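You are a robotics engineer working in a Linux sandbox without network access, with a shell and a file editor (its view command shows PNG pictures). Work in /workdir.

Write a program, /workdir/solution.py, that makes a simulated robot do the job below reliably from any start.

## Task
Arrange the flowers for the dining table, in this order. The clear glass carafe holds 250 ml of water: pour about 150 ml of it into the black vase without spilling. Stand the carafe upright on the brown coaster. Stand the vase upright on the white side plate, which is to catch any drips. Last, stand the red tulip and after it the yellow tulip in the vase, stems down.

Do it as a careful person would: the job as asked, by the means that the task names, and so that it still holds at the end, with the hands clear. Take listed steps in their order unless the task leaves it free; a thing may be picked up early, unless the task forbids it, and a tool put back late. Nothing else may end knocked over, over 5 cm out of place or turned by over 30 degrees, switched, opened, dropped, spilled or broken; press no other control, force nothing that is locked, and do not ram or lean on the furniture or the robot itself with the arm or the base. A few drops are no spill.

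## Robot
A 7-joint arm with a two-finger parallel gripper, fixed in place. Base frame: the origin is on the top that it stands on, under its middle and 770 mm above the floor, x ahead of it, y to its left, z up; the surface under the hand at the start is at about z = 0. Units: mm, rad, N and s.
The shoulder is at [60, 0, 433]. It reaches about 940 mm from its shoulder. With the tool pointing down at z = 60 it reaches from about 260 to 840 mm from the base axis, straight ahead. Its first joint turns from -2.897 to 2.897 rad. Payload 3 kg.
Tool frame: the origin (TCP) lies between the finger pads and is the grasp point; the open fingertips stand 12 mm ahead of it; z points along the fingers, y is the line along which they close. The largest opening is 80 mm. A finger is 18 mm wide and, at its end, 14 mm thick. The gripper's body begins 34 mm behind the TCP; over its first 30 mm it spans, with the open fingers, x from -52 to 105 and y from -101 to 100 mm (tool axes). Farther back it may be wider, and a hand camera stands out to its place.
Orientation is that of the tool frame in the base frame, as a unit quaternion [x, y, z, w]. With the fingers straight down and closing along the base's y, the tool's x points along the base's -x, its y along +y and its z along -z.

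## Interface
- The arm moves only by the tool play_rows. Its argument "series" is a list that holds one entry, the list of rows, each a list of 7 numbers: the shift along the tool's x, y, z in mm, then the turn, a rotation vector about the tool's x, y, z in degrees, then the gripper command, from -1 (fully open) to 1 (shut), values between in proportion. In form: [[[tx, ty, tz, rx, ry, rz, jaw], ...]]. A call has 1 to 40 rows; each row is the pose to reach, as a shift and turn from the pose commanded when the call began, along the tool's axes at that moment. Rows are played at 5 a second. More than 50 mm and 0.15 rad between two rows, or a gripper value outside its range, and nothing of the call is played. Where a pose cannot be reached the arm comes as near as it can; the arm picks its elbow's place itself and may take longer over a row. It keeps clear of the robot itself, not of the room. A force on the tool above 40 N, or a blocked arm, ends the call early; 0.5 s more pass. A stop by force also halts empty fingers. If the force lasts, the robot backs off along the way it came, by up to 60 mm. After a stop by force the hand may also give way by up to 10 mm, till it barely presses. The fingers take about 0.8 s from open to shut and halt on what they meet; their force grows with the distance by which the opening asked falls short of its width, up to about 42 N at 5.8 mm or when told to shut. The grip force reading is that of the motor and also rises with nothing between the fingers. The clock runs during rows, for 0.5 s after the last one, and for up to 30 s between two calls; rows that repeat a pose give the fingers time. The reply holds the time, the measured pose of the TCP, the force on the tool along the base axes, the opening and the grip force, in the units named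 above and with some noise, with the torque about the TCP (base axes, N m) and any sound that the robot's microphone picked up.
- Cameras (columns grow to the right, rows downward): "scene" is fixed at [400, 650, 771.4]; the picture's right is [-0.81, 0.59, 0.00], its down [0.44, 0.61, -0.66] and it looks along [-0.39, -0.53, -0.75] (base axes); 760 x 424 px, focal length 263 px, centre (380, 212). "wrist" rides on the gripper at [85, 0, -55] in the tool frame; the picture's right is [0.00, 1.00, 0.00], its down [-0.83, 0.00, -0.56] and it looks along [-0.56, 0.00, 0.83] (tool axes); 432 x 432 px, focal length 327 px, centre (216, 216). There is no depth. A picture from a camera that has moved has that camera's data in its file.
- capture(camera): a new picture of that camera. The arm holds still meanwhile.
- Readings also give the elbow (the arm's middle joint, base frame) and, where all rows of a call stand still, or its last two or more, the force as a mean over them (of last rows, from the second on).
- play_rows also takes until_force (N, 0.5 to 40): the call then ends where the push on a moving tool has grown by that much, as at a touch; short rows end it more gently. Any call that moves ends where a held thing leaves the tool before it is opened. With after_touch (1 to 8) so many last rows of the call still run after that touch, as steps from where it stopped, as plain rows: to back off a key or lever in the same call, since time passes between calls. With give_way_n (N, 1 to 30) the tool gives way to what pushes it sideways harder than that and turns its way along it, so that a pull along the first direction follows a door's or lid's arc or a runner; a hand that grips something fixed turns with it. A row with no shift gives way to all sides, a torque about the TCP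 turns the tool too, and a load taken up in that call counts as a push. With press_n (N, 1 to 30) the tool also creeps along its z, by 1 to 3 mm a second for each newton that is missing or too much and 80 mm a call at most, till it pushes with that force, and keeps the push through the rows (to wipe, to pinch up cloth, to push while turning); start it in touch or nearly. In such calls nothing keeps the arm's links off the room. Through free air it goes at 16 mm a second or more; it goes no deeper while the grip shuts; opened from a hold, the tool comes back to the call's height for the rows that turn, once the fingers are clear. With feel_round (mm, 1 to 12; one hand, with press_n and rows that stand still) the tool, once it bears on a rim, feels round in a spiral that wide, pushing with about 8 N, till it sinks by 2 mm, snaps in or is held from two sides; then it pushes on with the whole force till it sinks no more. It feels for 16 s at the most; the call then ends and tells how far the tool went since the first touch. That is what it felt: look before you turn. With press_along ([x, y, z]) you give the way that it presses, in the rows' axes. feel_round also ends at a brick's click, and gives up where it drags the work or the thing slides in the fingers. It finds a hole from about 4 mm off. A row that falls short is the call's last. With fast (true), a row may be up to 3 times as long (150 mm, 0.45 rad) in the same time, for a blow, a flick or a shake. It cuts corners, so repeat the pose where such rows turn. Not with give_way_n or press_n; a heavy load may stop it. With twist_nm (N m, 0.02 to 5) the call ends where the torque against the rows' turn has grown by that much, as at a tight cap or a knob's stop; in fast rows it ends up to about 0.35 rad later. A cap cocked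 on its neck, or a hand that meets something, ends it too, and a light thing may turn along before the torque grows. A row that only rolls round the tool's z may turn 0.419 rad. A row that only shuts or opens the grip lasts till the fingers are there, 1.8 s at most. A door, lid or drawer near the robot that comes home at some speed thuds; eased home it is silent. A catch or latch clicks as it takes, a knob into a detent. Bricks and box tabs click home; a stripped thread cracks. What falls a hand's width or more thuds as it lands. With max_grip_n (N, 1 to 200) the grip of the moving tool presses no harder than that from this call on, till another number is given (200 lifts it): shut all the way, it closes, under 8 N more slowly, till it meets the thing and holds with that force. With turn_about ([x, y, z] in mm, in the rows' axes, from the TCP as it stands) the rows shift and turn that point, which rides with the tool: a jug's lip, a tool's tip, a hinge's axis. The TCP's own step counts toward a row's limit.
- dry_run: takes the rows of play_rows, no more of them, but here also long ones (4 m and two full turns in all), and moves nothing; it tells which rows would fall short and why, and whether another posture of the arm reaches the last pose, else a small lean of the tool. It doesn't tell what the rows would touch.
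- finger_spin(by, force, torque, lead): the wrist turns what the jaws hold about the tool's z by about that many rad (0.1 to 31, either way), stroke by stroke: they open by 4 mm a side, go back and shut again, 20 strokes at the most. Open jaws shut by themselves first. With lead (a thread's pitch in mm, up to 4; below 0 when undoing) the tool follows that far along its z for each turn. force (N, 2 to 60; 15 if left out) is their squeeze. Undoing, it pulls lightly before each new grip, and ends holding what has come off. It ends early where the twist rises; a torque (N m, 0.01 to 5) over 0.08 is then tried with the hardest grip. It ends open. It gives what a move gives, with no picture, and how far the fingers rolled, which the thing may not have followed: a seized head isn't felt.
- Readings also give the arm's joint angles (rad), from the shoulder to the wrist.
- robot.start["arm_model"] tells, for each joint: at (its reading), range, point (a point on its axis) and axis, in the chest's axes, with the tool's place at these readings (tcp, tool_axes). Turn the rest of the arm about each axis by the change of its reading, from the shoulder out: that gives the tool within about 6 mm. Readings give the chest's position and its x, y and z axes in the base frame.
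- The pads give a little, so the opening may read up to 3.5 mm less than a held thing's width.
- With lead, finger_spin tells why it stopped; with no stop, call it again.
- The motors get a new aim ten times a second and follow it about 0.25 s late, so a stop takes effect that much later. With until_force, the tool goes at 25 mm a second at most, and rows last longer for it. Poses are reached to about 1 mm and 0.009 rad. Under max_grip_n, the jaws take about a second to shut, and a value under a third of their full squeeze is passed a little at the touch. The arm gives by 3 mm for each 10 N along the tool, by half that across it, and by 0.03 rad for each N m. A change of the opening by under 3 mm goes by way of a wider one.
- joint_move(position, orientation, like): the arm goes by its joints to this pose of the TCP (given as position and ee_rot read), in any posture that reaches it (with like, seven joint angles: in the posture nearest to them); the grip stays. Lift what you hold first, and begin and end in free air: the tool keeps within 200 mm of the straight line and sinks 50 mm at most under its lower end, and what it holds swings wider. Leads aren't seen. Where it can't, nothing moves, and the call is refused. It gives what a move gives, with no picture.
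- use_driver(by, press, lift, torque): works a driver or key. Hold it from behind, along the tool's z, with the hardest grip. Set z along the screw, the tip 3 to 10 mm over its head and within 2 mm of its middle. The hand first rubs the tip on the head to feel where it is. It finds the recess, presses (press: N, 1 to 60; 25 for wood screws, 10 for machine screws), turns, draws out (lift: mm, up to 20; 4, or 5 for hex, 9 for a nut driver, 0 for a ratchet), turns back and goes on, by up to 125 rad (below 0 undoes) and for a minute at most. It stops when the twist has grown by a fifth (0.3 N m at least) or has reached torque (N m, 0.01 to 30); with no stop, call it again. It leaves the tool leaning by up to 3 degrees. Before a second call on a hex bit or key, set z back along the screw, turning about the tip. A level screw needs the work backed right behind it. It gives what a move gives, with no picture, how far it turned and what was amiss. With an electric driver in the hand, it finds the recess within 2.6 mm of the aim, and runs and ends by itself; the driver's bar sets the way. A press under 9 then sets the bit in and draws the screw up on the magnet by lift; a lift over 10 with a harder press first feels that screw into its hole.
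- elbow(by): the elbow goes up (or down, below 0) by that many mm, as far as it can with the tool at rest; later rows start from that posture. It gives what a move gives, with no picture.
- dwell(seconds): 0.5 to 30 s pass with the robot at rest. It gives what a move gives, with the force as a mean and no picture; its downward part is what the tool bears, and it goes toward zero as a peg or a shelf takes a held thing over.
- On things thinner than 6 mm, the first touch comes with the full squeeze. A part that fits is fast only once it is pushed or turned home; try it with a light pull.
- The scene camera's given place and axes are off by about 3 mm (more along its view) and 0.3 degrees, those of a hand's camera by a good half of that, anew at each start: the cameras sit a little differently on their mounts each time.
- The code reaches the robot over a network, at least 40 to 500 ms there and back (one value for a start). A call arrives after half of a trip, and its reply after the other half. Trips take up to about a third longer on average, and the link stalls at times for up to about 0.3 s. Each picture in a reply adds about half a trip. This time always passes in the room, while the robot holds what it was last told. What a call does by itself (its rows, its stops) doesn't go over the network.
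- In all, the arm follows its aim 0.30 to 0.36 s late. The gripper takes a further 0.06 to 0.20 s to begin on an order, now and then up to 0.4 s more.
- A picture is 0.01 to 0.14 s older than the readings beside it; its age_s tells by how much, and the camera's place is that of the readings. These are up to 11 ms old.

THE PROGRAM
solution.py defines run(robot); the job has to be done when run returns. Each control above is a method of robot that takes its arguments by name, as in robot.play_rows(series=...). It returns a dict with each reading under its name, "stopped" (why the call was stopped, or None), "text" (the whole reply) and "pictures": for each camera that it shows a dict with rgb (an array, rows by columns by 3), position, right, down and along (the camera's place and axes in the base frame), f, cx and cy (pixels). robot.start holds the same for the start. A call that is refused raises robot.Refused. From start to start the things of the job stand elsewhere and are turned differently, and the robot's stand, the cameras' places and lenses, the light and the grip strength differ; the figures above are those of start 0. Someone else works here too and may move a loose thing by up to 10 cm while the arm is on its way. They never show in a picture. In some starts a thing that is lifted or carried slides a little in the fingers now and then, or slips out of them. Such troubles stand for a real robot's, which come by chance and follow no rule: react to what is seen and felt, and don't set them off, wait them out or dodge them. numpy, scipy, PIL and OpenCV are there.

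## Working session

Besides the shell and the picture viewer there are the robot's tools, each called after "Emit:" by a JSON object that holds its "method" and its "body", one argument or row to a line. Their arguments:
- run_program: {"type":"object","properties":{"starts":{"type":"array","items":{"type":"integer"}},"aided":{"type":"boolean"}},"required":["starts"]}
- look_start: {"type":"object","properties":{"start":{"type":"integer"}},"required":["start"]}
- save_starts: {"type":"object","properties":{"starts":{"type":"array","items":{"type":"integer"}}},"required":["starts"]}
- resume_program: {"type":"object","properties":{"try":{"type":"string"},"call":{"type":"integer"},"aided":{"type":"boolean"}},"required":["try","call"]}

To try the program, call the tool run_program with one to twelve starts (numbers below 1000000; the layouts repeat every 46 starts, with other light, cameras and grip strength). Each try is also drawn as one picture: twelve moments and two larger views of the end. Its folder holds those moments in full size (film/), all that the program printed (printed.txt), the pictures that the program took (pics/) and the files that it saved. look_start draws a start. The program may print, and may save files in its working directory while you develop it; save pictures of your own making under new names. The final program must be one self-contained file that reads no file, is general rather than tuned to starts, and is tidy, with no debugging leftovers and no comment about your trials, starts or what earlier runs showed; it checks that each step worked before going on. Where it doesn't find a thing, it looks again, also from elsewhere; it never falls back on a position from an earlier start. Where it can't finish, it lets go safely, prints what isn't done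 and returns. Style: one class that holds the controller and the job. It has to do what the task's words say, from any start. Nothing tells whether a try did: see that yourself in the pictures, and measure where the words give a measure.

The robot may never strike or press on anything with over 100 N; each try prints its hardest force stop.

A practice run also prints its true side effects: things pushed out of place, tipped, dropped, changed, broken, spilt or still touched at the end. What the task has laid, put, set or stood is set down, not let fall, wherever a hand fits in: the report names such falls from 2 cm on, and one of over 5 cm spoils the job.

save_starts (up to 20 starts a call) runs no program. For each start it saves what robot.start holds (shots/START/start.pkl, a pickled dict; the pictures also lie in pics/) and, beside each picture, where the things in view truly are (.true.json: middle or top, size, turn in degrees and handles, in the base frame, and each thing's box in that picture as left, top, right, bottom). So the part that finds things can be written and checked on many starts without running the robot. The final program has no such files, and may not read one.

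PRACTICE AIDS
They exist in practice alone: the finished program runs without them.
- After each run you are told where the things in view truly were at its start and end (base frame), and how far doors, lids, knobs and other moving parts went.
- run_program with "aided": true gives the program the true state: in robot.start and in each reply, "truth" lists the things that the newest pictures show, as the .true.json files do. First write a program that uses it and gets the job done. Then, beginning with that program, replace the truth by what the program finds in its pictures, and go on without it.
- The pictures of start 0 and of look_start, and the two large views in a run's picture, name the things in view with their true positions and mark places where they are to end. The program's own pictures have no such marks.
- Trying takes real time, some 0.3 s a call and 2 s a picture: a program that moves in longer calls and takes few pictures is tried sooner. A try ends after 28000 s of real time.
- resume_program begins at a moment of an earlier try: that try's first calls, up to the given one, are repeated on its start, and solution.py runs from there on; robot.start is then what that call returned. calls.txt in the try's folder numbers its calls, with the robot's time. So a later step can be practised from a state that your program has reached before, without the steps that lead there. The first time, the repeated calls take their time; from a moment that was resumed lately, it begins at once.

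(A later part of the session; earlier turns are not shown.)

```bash
cd /workdir && ls && wc -l dev/*.py solution.py && cat dev/x.py
```

```text
dev
pics
runs
shots
solution.py
start0
    53 dev/base.py
    10 dev/brief.py
     8 dev/build.py
    20 dev/data.py
    87 dev/e1.py
   158 dev/e2.py
    22 dev/e3.py
   151 dev/e4.py
    14 dev/ev1.py
    21 dev/ev2.py
    20 dev/ev3.py
    22 dev/ev4.py
    88 dev/fake.py
  1348 dev/full.py
    13 dev/head.py
    31 dev/k2.py
    31 dev/kin.py
   214 dev/lib.py
    14 dev/mont.py
   189 dev/p_geom.py
    19 dev/p_init.py
   537 dev/p_job.py
   204 dev/p_motion.py
   278 dev/p_vision.py
   108 dev/p_ways.py
    11 dev/show.py
     9 dev/sub.py
    24 dev/t1.py
    18 dev/t2.py
    13 dev/t3.py
    16 dev/t4.py
    14 dev/t5.py
    11 dev/t6.py
    19 dev/t7.py
    36 dev/t_collect.py
    52 dev/trace.py
    24 dev/vis.py
    29 dev/x.py
  1431 solution.py
  5367 total
CASES=[(40,187,.25),(38,181,.15),(37,177,.05),(37,174,-.1),(42,191,.38)]
def body(j):
    j.jaw=-1.0
    def truth(cap=False):
        r=j.robot.capture(camera='scene') if cap else j.reading
        t=[t for t in r['truth'] if t['name']=='vase' and 'centre' in t]
        return (np.array(t[0]['centre']),t[0].get('tilt',0)) if t else (None,None)
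    j.set_opening(40)
    vase=at(truth(True)[0],0);T=j.tool;yaw=yaw_of(vase-T[:3,3])
    h0=inverse(upright(vase,yaw))@T
    flip=np.pi/2 if (facing(0,np.pi/2-.25)@turn(2,np.pi/2))[:,0]@h0[:3,0]>0 else -np.pi/2
    for F in (21,16):
      for r,z,tl in CASES:
        hold=pose([-r,0,z],facing(0,np.pi/2-tl)@turn(2,flip));G=upright(vase,yaw)@hold
        j.play([shifted(G,-45*G[:3,2])],step=15)
        hit=j.play([G],step=4,touch=2.5)
        j.jaw=1.0;j.call('play_rows',series=[[[0,0,0,0,0,0,1.0]]*6],max_grip_n=F);out=f"w{j.reading['gripper_width']} g{j.reading['grasp_force']:.0f}"
        def st():
            p,t=truth();return f" | w{j.reading['gripper_width']} sag {j.tool[2,3]-z+100-p[2]:.0f} t{t}"
        j.play([shifted(G,30*UP)],step=12);out+=st()
        for k in range(2):
            j.play([shifted(G,30*UP+[0,-60,0]),shifted(G,30*UP+[-50,0,0]),shifted(G,30*UP)],step=22);out+=st()
        print('==',F,r,z,tl,'hit',hit,out)
        j.play([shifted(G,-5*UP)],step=2.5,touch=4)
        w=j.reading['gripper_width']
        for d in (4,9,30):j.set_opening(w+d,3)
        j.play([shifted(j.tool,-45*G[:3,2])],step=12)
        vase=at(truth()[0],0)
def run(robot):traced(robot,body)
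```

```bash
cd /workdir && cat dev/p_job.py
```

```text
    # ------------------------------------------------------------ looking

    def look(self, camera, blank=None):
        """A view from a camera, without the robot and without a round thing that is held or named as blank."""
        picture, load = self.robot.capture(camera=camera)["pictures"][camera], ()
        if blank:
            load = load_of(blank, inverse(upright(self.places[blank], 0.0)) @ self.tool)
        elif self.held and self.held["name"] not in TULIPS:
            load = load_of(self.held["name"], self.held["hold"])
        return make_view(picture, self.joints, self.reading["gripper_width"], load)

    def survey(self, names, attempt=0):
        """Sweep the hand's camera over the table from high up, and take the likeliest place for each of names."""
        views, side = [], 1 if self.joints[0] > 0 else -1
        for i, azimuth in enumerate(side * np.linspace(1.4, -1.4, 5) * (1, 1.35, 0.75)[attempt % 3]):
            self.travel(np.array([azimuth, -0.15 + 0.2 * (attempt % 3), 0, 1.45 - 0.15 * (attempt % 3), 0, 2.22, 0]), self.room())
            views += [self.look(camera) for camera in (("wrist",) if i % 4 else ("wrist", "scene"))]
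        self.table = find_table(views)
        if not self.table.any():
            raise RuntimeError("found no table")
        for name in names:
            self.votes[name] = evidence(views, name, PLAN[self.table], 8)
            self.places.pop(name, None)
            if self.guess(name):
                self.locate(views, name, 15)
        known = [(x, y, z, radius + 10) for name in self.places for x, y, radius, bottom, top in self.posts(name)
                 for z in np.arange(bottom + 10, top + 5, 30)]
        self.clutter = find_clutter(views, self.table, np.reshape(known, (-1, 4)))
        outward, corners = circle(1, count=16)[:, :2], np.array([SHOULDER, *self.places.values()])[:, :2]
        self.bounds = np.c_[outward, (corners @ outward.T).max(0) + 430]

    def guess(self, name):
        """Take the place that the last survey favours for a thing, never the same one twice; False if there is none."""
        places, votes = PLAN[self.table], self.votes.get(name, np.zeros(1))
        if votes.max() < 0.15:
            return False
        self.places[name] = places[votes.argmax()]
        self.headings.setdefault(name, 0.0)
        votes[np.linalg.norm(places - self.places[name], axis=1) < 70] = 0
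        return True

    def sighting(self, views, name, reach):
        """Where the views show a thing within reach of its last place: place, heading and their vote."""
        place = self.places[name]
        if name not in TULIPS:
            found, vote = pinpoint(views, name, place, reach)
            return found, 0.0, vote
        head, vote = find_head(views, name, grid(at(place, 18), reach + 40, 4))
        base, heading, green = trace_tulip(views, name, head)
        return base, heading, min(vote, green - 0.2)

    def locate(self, views, name, reach=130, needed=0.25):
        """Update a thing's place from the views; False if they don't show it."""
        place, heading, vote = self.sighting(views, name, reach)
        if vote > needed:
            self.places[name], self.headings[name] = place, heading
        return vote > needed

    def look_at(self, target, distance, attempt=0):
        """A view of target from above; later attempts look from other sides."""
        choices = []
        for lean in (0.1, 0.35, 0.6, 0.85):
            for side in np.arange(4) * np.pi / 2:
                for spin in np.arange(4) * np.pi / 2:
                    axes = turn(2, yaw_of(target - SHOULDER) + side) @ turn(1, np.pi - lean) @ turn(2, spin)
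                    frame = pose(target - distance * axes[:, 2], axes) @ inverse(pose(CAMERA_PLACE, CAMERA_AXES))
                    cost = 0.25 * lean if not attempt else abs(lean - 0.35) + 0.3 * abs(wrap(side - attempt * np.pi / 2))
                    choices.append((None, frame, cost))
        self.go_to_best(self.begin(choices, self.room(), 2), self.room(), "a place to look from")
        return self.look("wrist")

    def find(self, name):
        """Make sure of a thing's place from close by. If it isn't there, look from elsewhere, and then all over."""
        height, distance = CLOSE_LOOKS[name]
        for attempt in range(3):
            if attempt or name not in self.places:
                self.survey([other for other in THINGS if other == name or other not in self.places], attempt)
            for candidate in range(3):
                if name not in self.places or (candidate and not self.guess(name)):
                    break
                for side in range(2):
                    target = self.places[name] + height * UP
                    view = self.look_at(target, distance + 110 * side, side * (attempt + 1))
                    if self.locate([view], name, 130 + 70 * side, 0.45):
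                        if np.linalg.norm((self.places[name] - target)[:2]) > 70:
                            self.locate([self.look_at(self.places[name] + height * UP, distance)], name)
                        return
        self.places.pop(name, None)
        raise RuntimeError(f"didn't find the {name}")

    def watch(self, views=None, names=None):
        """Check whether things are still where they were; the names of those that show elsewhere."""
        views, moved = views or [self.look("scene")], []
        for name in names or [name for name in self.places if name not in self.standing and not self.covered(name)]:
            place = self.places[name]
            middle = place + 35 * level(self.headings[name]) if name in TULIPS else place
            here = evidence(views, name, grid(middle, 8, 4), 8)
            if here.max() < 0.2:
                found, heading, vote = self.sighting(views, name, 125)
                if vote > max(here.max() + 0.3, 0.45) and np.linalg.norm(found - place) > (18 if here.all() else 50):
                    print(f"the {name} has been moved")
                    self.places[name], self.headings[name] = found, heading
                    self.placed.discard(name)
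                    moved.append(name)
        return moved

    def find_in_vase(self, name):
        """Whether a tulip stands in the vase; also notes which others do, where their heads are, and the vase."""
        heads = grid(np.zeros(3), 150, 4)
        heads[:, 2] = VASE_FLOOR + np.sqrt((STEM + HEAD / 2) ** 2 - 1.7 * (heads ** 2).sum(1))
        views, expected = [], [tulip for tulip in TULIPS if tulip in (name, *self.standing)]
        for attempt in range(3):
            views.append(self.look_at(self.places["vase"] + 260 * UP, 400, attempt))
            if not attempt:
                self.locate(views, "vase", 15)
                views.append(self.look("scene"))
                self.watch(views[1:])
            found = {tulip: find_head(views, tulip, self.places["vase"] + heads) for tulip in expected}
            seen = {tulip: place for tulip, (place, vote) in found.items() if vote > 0.9}
            if len(seen) == len(expected):
                break
        self.places = {other: place for other, place in self.places.items() if other not in self.standing} | seen
        self.standing = list(seen)
        return name in seen

    def covered(self, mat):
        """Whether this is a mat with something on it."""
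        return mat in MATS.values() and mat in self.places and any(
            np.linalg.norm((self.places[name] - self.places[mat])[:2]) < POSTS[name][0][0] + POSTS[mat][0][0] - 20
            for name in MATS if name in self.places)

    def spot_for(self, name):
        """Where a thing is to stand on its mat."""
        return clear_of_stand(at(self.places[MATS[name]], BASE_TOP), max(OUTLINES[name])[0])

    def find_on_mat(self, name):
        """Whether a thing stands on the middle of its mat."""
        self.find(name)
        if self.covered(MATS[name]):
            self.watch([self.look("wrist", name)], [MATS[name]])
            if np.linalg.norm((self.places[name] - self.spot_for(name))[:2]) < 16:
                self.places[name] = at(self.places[name], BASE_TOP)
                self.placed.add(name)
        return name in self.placed

    # ------------------------------------------------------------ picking up and setting down

    def go_to_best(self, plans, room, what):
        """Travel to the beginning of the best plan that there is a way to."""
        for plan in plans[:4]:
            route = self.route(self.joints, plan.start, room)
            if route:
                self.travel(plan.start, room, route)
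                return plan
        raise RuntimeError(f"the arm can't reach {what}")

    def frame_of(self, name, yaw):
        return lying(self.places[name], self.headings[name]) if name in TULIPS else upright(self.places[name], yaw)

    def plan_pick(self, name, by_foot=False):
        """Plans for reaching a thing and lifting it; their first label is the turn of its frame and the hold."""
        yaws = [0.0] if name in TULIPS else np.arange(0, 2 * np.pi, np.pi / (12 if name == "carafe" else 6))
        choices = [((yaw, hold), approach(name, self.frame_of(name, yaw) @ hold)[0], cost)
                   for yaw in yaws for hold, cost in holds(name, by_foot)]

        def way_in(plan):
            yaw, hold = plan.labels[0]
            frames = approach(name, self.frame_of(name, yaw) @ hold)
            return [(None, between(frames + [shifted(frames[-1], LIFT * UP)]), 0)]

        fingers = [(0, side * (OPENING[name] / 2 + 8), -14, 18) for side in (1, -1)]
        plans = self.begin(choices, self.room(), 8 if name in TULIPS else 4)
        return self.extend(plans, way_in, self.room(fingers, near=TULIPS if name in TULIPS else [name]), 120)

    def widening(self, plans, onward):
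        """What onward makes of the best plans, or of more of them if that isn't good."""
        found = []
        for some in (plans[:20], plans[20:]):
            if some and not (found and found[0].cost < 0.6):
                found = sorted(found + onward(some), key=lambda plan: plan.cost)
        return found

    def pick_up(self, name, onward, by_foot=False):
        """Grip a thing in a way that suits what onward makes of the plans, and lift it a little."""
        for _ in range(4):
            plan = self.go_to_best(self.widening(self.plan_pick(name, by_foot), onward), self.room(), f"the {name}")
            (yaw, hold), planned = plan.labels[0], self.frame_of(name, 0)
            self.set_opening(OPENING[name])
            others = set(self.watch()) - {name}
            if not self.locate([self.look("wrist")], name):
                self.find(name)
                continue
            change = abs(self.frame_of(name, 0) - planned)
            if not others and change[:3, 3].max() < 20 and change[:3, :3].max() < 0.15 and self.reach_in(name, yaw, hold):
                break
        else:
            raise RuntimeError(f"the {name} didn't stay where it was seen")
        self.set_opening(0, 3)
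        width, (least, most) = self.reading["gripper_width"], GRIPPED_WIDTH[name]
        if not least < width < most:
            self.withdraw(name)
            raise RuntimeError(f"the fingers closed to {width:.0f} mm, not on the {name}")
        self.held = {"name": name, "hold": hold, "width": width, "by foot": by_foot, "from": self.frame_of(name, yaw)}
        del self.places[name]
        self.play([shifted(self.tool, LIFT * UP)], step=12)
        if name not in TULIPS:
            self.balance()

    def reach_in(self, name, yaw, hold):
        """Bring the open fingers round a thing; False, with the hand back out, if it has moved meanwhile."""
        outside, lined_up, grasp = approach(name, self.frame_of(name, yaw) @ hold)
        self.play([lined_up], step=18)
        self.settle(lined_up)
        if (name == "carafe" and self.watch([self.look("wrist")], [name])) or self.play([grasp], step=4, touch=2.5):
            self.play([lined_up, outside], step=12)
            return False
        return True

    def balance(self):
        """Find from the torque how the held thing hangs, correct the hold, and bring the thing upright."""
        name = self.held["name"]
        for least in (0.03, 0.05, 0.05):
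            forces, moments = zip(*[(self.weigh(0.5), self.reading["moment"]) for _ in range(6)])
            weight, moment = np.mean(forces), np.mean(moments, 0)
            thing = self.tool @ inverse(self.held["hold"])
            if weight < FIRST_WEIGHT[name] + (1 if name == "vase" else -1) * self.poured * NEWTON_PER_ML - 1:
                self.set_down(at(thing[:3, 3], 0))
                raise RuntimeError(f"the {name} doesn't hang free in the fingers")
            expected = apply(thing, CENTRE_OF_MASS[name] * UP) - self.tool[:3, 3]
            offset = 1000 * np.array([moment[1], -moment[0]]) / weight
            felt = at(offset, -np.sqrt(max(expected @ expected - offset @ offset, 1)))
            twist = Rotation.from_rotvec(self.tool[:3, :3].T @ np.cross(unit(felt), unit(expected)))
            if twist.magnitude() < least:
                return
            self.held["hold"] = self.held["hold"] @ pose(np.zeros(3), twist.as_matrix())
            self.settle(upright(thing[:3, 3], yaw_of(thing[:3, 0])) @ self.held["hold"])

    def lower(self, frame, force):
        """Lower the held thing till it meets something, slowly near frame; how far above frame that was."""
        if not self.play([shifted(frame, 10 * UP)], step=5, touch=force):
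            if not self.play([shifted(frame, -25 * UP)], step=1.6, touch=force):
                raise RuntimeError(f"the {self.held['name']} met nothing to stand on")
        return self.tool[2, 3] - frame[2, 3]

    def set_down(self, place):
        """Hand the weight of the held thing over to what it touches, and let go."""
        for _ in range(8):
            bearing = self.weigh(0.7)
            if bearing < 1:
                return self.release(place)
            self.play([shifted(self.tool, -np.clip(0.3 * bearing, 0.8, 2.5) * UP)], step=2)
        raise RuntimeError(f"the {self.held['name']} doesn't come to rest")

    def release(self, place):
        """Open the fingers bit by bit, so that the thing settles between them, and draw the hand back."""
        name, width, slid = self.held["name"], self.reading["gripper_width"], self.slid()
        self.held, self.places[name] = None, place
        for more in (4, 9):
            self.set_opening(min(width + more, 80), 3)
        if slid:
            self.play([shifted(self.tool, -slid * UP)], step=5, touch=2.5)
        self.withdraw(name)

    def slid(self):
        """How far a held carafe has slid down in the fingers."""
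        return self.held["hold"][2, 3] - NECK if self.held and self.held["name"] == "carafe" else 0

    def withdraw(self, name):
        self.set_opening(OPENING[name] + (15 if name in TULIPS else 0), 3)
        self.play(withdrawal(name, self.tool), step=14)

    def put_back(self, name):
        """Set the held thing down where it was picked up."""
        hold, frame = self.held["hold"], self.held["from"]
        if name in TULIPS:
            room = self.room(load_of(name, hold))
            self.go_to_best(self.begin([(None, shifted(frame, 70 * UP) @ hold, 0)], room), room, "the table")
            self.lay_down(at(apply(frame, STEM * UP), 0), self.headings[name])
        else:
            self.stand_at(name, lambda: frame[:3, 3], "its old place")

    def lay_down(self, place, yaw):
        name = self.held["name"]
        self.play([approach(name, lying(place, yaw) @ self.held["hold"])[-1]], step=4, touch=2.5)
        self.headings[name] = yaw
        self.release(place)

    def hold_in(self, plan):
        return self.held["hold"] if self.held else plan.labels[0][1]

    def by_hold(self, plans):
        """The holds that plans use, each with its plans."""
        groups = {}
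        for plan in plans:
            groups.setdefault(self.hold_in(plan).tobytes(), (self.hold_in(plan), []))[1].append(plan)
        return groups.values()

    def plan_carry(self, plans, name, goals, near=(), keep=24):
        """Continue plans by each kind of carry to each of the goals (label, upright pose of the thing, cost)."""
        found = []
        for hold, group in self.by_hold(plans):
            flat = lying(np.zeros(3), 0.0) @ hold if name in TULIPS else hold

            def choices(plan):
                start = tool_pose(plan.end) @ inverse(flat)
                for label, goal, cost in goals:
                    ends = np.array([start, goal])
                    if abs(wrap(np.diff(yaw_of(ends[:, :3, 0]) - yaw_of(ends[:, :3, 3] - SHOULDER))[0])) < 2.3:
                        for height, bulge, more in CARRIES:
                            yield label, swing(start, goal, height + SAG.get(name, 0), bulge) @ flat, cost + more

            found += self.extend(group, choices, self.room(load_of(name, hold), [name], near), keep)
        return sorted(found, key=lambda plan: plan.cost)

    def plan_setting(self, plans, name, spot):
        """Continue plans by carrying a thing to just over a spot, lowering it and drawing the hand back."""
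        goals = [(yaw, upright(spot + HOVER[name] * UP, yaw), 0) for yaw in np.arange(0, 2 * np.pi, np.pi / 8)]

        def way_out(plan):
            over = tool_pose(plan.end)
            return [(None, between([over] + withdrawal(name, shifted(over, -(HOVER[name] + self.slid()) * UP))), 0)]

        return self.extend(self.plan_carry(plans, name, goals, [MATS[name]]), way_out, self.room(gone=[name]))

    def carry(self, planner, what):
        """Take the first stage of the best plan from here, anew as long as things turn out to have been moved."""
        self.watch()
        for _ in range(4):
            plans = planner(self.from_here())
            if not plans:
                raise RuntimeError(f"the arm can't carry the {self.held['name']} to {what}")
            self.play(plans[0].ways[0], step=22, step_angle=0.09)
            if not self.watch():
                return plans[0]
        raise RuntimeError("things don't stay where they were seen")

    def stand_at(self, name, spot, what):
        """Carry the held thing to where the function spot says, and stand it there."""
        plan = self.carry(lambda plans: self.plan_setting(plans, name, spot()), what)
        self.balance()
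        goal = upright(spot(), plan.labels[0]) @ self.held["hold"]
        self.settle(shifted(goal, HOVER[name] * UP))
        self.lower(goal, 3)
        self.set_down(spot())

    # ------------------------------------------------------------ the job

    def plan_pour(self, plans):
        """Continue plans by carrying the carafe to the vase, tipping it, and standing it on the coaster."""
        if not plans:
            return []
        vase, hold = self.places["vase"], self.hold_in(plans[0])
        load, tilts = load_of("carafe", hold), np.r_[7:101:7, 100:-1:-10].astype(float)
        tipping = self.room(load, gone=["carafe"], near=["vase"])
        goals = [((yaw, side), pouring(vase, yaw, side, 0.0), 0) for yaw in np.arange(0, 2 * np.pi, np.pi / 8) for side in (1, -1)
                 if self.begin([(None, pouring(vase, yaw, side, 100.0) @ hold, 0)], tipping, 1)]
        plans = self.plan_carry(plans, "carafe", goals, keep=150)
        plans = self.extend(plans, lambda plan: [(None, pouring(vase, *plan.labels[-1], tilts) @ hold, 0)], tipping, 16)
        return self.plan_setting(plans, "carafe", self.spot_for("carafe"))

    def pour(self):
        """Tip the held carafe over the vase in small steps until it has lost the weight of the water asked for."""
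        yaw, side = self.carry(self.plan_pour, "the vase").labels[0]
        self.balance()

        def tip_to(degrees, pace):
            self.play(pouring(self.places["vase"], yaw, side, np.array(degrees, float)) @ self.held["hold"], 15, pace)

        def tilt():
            return np.degrees(np.arccos((self.tool @ inverse(self.held["hold"]))[2, 2]))

        def weigh_out(seconds):
            return (self.full_weight - self.weigh(seconds)) / NEWTON_PER_ML

        def tip_back(end):
            tip_to(np.r_[min(tilt(), 86):end:-4, end], 0.06)

        try:
            tip_to(np.r_[0:80:6], 0.07)
            if self.full_weight is None:
                self.full_weight = self.weigh(20)
            if "vase" in self.watch():
                raise RuntimeError("the vase isn't under the lip any more")
            tip_to([82, 86], 0.03)
            while self.poured < POUR_ML - 10 and tilt() < 108:
                before = tilt()
                tip_to([before + np.clip((POUR_ML - self.poured) / ML_PER_DEGREE / 2, 0.2, 2)], 0.01)
                self.weigh(3)
                weighed = weigh_out(3 if self.poured < 90 else 8)
                foreseen = self.poured + ML_PER_DEGREE * max(tilt() - before, 0)
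                self.poured = (weighed + foreseen) / 2 if self.poured > 25 and abs(weighed - foreseen) < 25 else weighed
            tip_back(78)
            self.poured = weigh_out(20)
        finally:
            if self.held:
                tip_back(0)
        print(f"poured {self.poured:.0f} ml")
        if self.poured < POUR_ML - 20:
            raise RuntimeError("too little water has run out")

    def water_vase(self, name):
        if self.slid():
            self.put_back(name)
        if not self.held:
            for needed in ("coaster", "vase", name):
                if not self.covered(needed):
                    self.find(needed)
            self.pick_up(name, self.plan_pour)
        self.pour()

    def move_to_mat(self, name):
        if not self.held:
            if self.find_on_mat(name):
                return
            if not self.covered(MATS[name]):
                self.find(MATS[name])
            self.pick_up(name, lambda plans: self.plan_setting(plans, name, self.spot_for(name)))
        self.stand_at(name, lambda: self.spot_for(name), f"the {MATS[name]}")
        if not self.find_on_mat(name):
            raise RuntimeError(f"the {name} stands off the middle of the {MATS[name]}")

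    def plan_insertion(self, name, hold):
        """Plans for standing a held tulip in the vase, clear of one that is there already; labelled with its poses."""
        vase, choices = self.places["vase"], []
        for yaw in np.arange(0, 2 * np.pi, np.pi / 12):
            entry, foot, lean, cost = -4 * level(yaw), -28 * level(yaw), 0.28, 0
            for other in self.standing:
                taken = yaw_of(self.places[other] - vase)
                apart = wrap(yaw - taken)
                foot, lean = 15 * level(taken + np.copysign(np.pi / 2, apart)) - 8 * level(taken), 0.08
                entry, cost = 0.6 * foot, 0.25 * abs(abs(apart) - 0.9)
            frames = np.array(insertion(vase, yaw, entry, foot, lean))
            choices.append((frames, frames[0] @ hold, cost))

        def way(plan):
            frames = list(plan.labels[0] @ hold)
            return [(None, between(frames + withdrawal(name, shifted(frames[-1], -12 * UP))), 0)]

        fingers = [(0, 0, -8, 22)]
        rooms = self.room(fingers, gone=[name]), self.room(fingers, gone=[name], near=self.standing)
        plans = self.extend(self.begin(choices, rooms[0]), way, rooms[0])
        return plans or self.extend(self.begin(choices, rooms[1]), way, rooms[1])

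    def plan_laying(self, plans, name):
        """Continue plans by carrying a tulip, held by its foot, to a free place where its head is within reach."""
        base = self.held["from"][:3, 3] + STEM * self.held["from"][:3, 2] if self.held else self.places[name]
        heading, goals, posts = self.headings[name], [], self.room(gone=[name])[1] + STAND_POSTS
        for place in grid(at(base, 0), 420, 60).astype(float):
            for yaw in heading + np.array([0, 0.5, -0.5, 1, -1]):
                points = stem_points(place, yaw, [-STEM - 20, -200, -100, -15, HEAD + 20])
                cells = np.clip((points - PLAN[0, 0])[:, :2] / CELL, 0, len(PLAN) - 1).astype(int)
                balls = np.r_[points, [place + 150 * UP]][None], np.array([45, 45, 45, 45, 30, 120])
                if (450 < np.linalg.norm((place - SHOULDER)[:2]) < 740 and self.table[tuple(cells.T)].all()
                        and gap_to_posts(*balls, posts)[0] > 15):
                    goals.append(((place, yaw), upright(place + LIFT * UP, yaw), np.linalg.norm(place - base) / 500 + abs(yaw - heading) / 4))
        return self.plan_carry(plans, name, sorted(goals, key=lambda goal: goal[2])[:20])

    def pick_tulip(self, name):
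        """Pick a tulip up under its head; one that lies too far out for that is first fetched by its foot."""
        def insertable(plans):
            return [plan._replace(cost=plan.cost + best.cost) for hold, group in self.by_hold(plans)
                    for best in self.plan_insertion(name, hold)[:1] for plan in group]

        if not self.held:
            self.find(name)
            if not insertable(self.plan_pick(name)):
                self.pick_up(name, lambda plans: self.plan_laying(plans, name), by_foot=True)
        if self.held and self.held["by foot"]:
            self.lay_down(*self.carry(lambda plans: self.plan_laying(plans, name), "a place within reach").labels[0])
            self.find(name)
        if not self.held:
            self.pick_up(name, insertable)

    def insert(self, name):
        """Lower the held tulip into the vase till its foot is on the floor, and let go."""
        hold = self.held["hold"]
        plan = self.go_to_best(self.plan_insertion(name, hold), self.room(load_of(name, hold)), "over the vase")
        self.settle(plan.labels[0][0] @ hold)
        view = self.look("scene")
        if self.watch([view]):
            raise RuntimeError("the way into the vase has changed")
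        self.held["hold"] = inverse(trace_hanging(view, self.tool @ inverse(hold), hold[2, 3])) @ hold
        over, inside, leaning = plan.labels[0] @ self.held["hold"]
        floor = shifted(leaning, -12 * UP)
        self.settle(over)
        try:
            if not self.play([inside, leaning], step=5, step_angle=0.03, touch=2.5):
                self.lower(floor, 2)
            if self.tool[2, 3] > floor[2, 3] + 30:
                raise RuntimeError(f"the {name} didn't reach the floor of the vase")
        except RuntimeError:
            if self.held:
                self.play([inside, over] if self.tool[2, 3] < inside[2, 3] else [over], step=12)
            raise
        self.standing.append(name)
        self.release(apply(plan.labels[0][-1], (STEM + HEAD / 2) * UP) + 15 * leaning[:3, 2])

    def put_in_vase(self, name):
        if self.held or (name in self.places and name not in self.standing) or not self.find_in_vase(name):
            self.pick_tulip(name)
            self.insert(name)
            if not self.find_in_vase(name):
                raise RuntimeError(f"the {name} can't be seen in the vase")

    def open_steps(self):
        """What remains to be done by all that is known: the words for each step, its method and the thing it handles."""
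        steps = []
        if self.poured < POUR_ML - 20:
            steps.append((f"pour {POUR_ML:.0f} ml of water into the vase", self.water_vase, "carafe"))
        steps += [(f"stand the {name} on the {mat}", self.move_to_mat, name)
                  for name, mat in MATS.items() if name not in self.placed]
        return steps + [(f"stand the {name} in the vase", self.put_in_vase, name)
                        for name in TULIPS if name not in self.standing]

    def attempt(self, words, step, name):
        try:
            step(name)
        except RuntimeError as trouble:
            print(f"trying to {words}: {trouble}")

    def run(self):
        tries = Counter()
        while self.open_steps():
            words, step, name = next(entry for entry in self.open_steps() if not self.held or entry[2] == self.held["name"])
            tries[words] += 1
            if tries[words] > 6:
                break
            self.attempt(words, step, name)
        if self.held:
            self.attempt(f"put the {self.held['name']} back", self.put_back, self.held["name"])
        left = "; ".join(words for words, _, _ in self.open_steps())
        print(f"not done: {left}" if left else "all done")


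def run(robot):
    FlowerArranger(robot).run()
```

Emit:
{"method": "resume_program", "body": {
  "try": "016_start19",
  "call": 100,
  "aided": true
}}

```text
start 19: the program ran to its end; ended at 477 s after 112 calls; force stops 0; side effects: none; picture: runs/019_start19/film.png
truly, at the start (base frame, mm): carafe middle [726.0, -155.0, 125.0], turned 115.0 degrees; vase middle [464.0, -114.0, 100.0], turned 54.0 degrees; coaster middle [589.0, 172.0, 3.0], turned -26.0 degrees; side plate top [293.0, 197.0, 6.0], turned -180.0 degrees; tulip middle [439.0, -312.0, 8.0], turned -135.0 degrees; tulip middle [361.0, -390.0, 9.0], turned -135.0 degrees
truly, at the end (base frame, mm): carafe middle [593.0, 174.0, 131.0], turned 139.0 degrees; vase middle [555.0, -286.0, 100.0], turned 54.0 degrees; coaster middle [589.0, 172.0, 3.0], turned -26.0 degrees; side plate top [293.0, 197.0, 6.0], turned -180.0 degrees; tulip middle [439.0, -312.0, 8.0], turned -135.0 degrees; tulip middle [361.0, -390.0, 9.0], turned -135.0 degrees
== 21 40 187 0.25 hit False w7.0 g24 | w8.2 sag 4 t4 | w8.2 sag 4 t5 | w8.2 sag 4 t5
== 21 38 181 0.15 hit False w7.3 g20 | w7.0 sag -1 t2 | w7.3 sag 4 t3 | w7.5 sag 7 t6
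== 21 37 177 0.05 hit False w8.1 g22 | w8.1 sag 2 t2 | w8.1 sag 2 t2 | w8.1 sag 3 t2
== 21 37 174 -0.1 hit False w7.8 g23 | w8.7 sag 8 t10 | w8.5 sag 9 t11 | w8.4 sag 10 t11
== 21 42 191 0.38 hit False w7.1 g25 | w7.9 sag 5 t6 | w7.9 sag 6 t6 | w7.4 sag 6 t6
== 16 40 187 0.25 hit False w6.9 g18 | w8.1 sag 5 t7 | w8.2 sag 5 t6 | w8.1 sag 4 t6
== 16 38 181 0.15 hit False w7.6 g16 | w7.3 sag 7 t6 | w7.4 sag 9 t7 | w7.4 sag 9 t7
== 16 37 177 0.05 hit False w7.8 g21 | w8.2 sag 2 t2 | w7.5 sag 5 t3 | w7.5 sag 6 t3
== 16 37 174 -0.1 hit False w8.1 g21 | w8.9 sag 8 t10 | w8.4 sag 10 t11 | w8.3 sag 10 t11
== 16 42 191 0.38 hit False w7.5 g14 | w7.6 sag 6 t6 | w7.5 sag 7 t6 | w7.5 sag 6 t6
```

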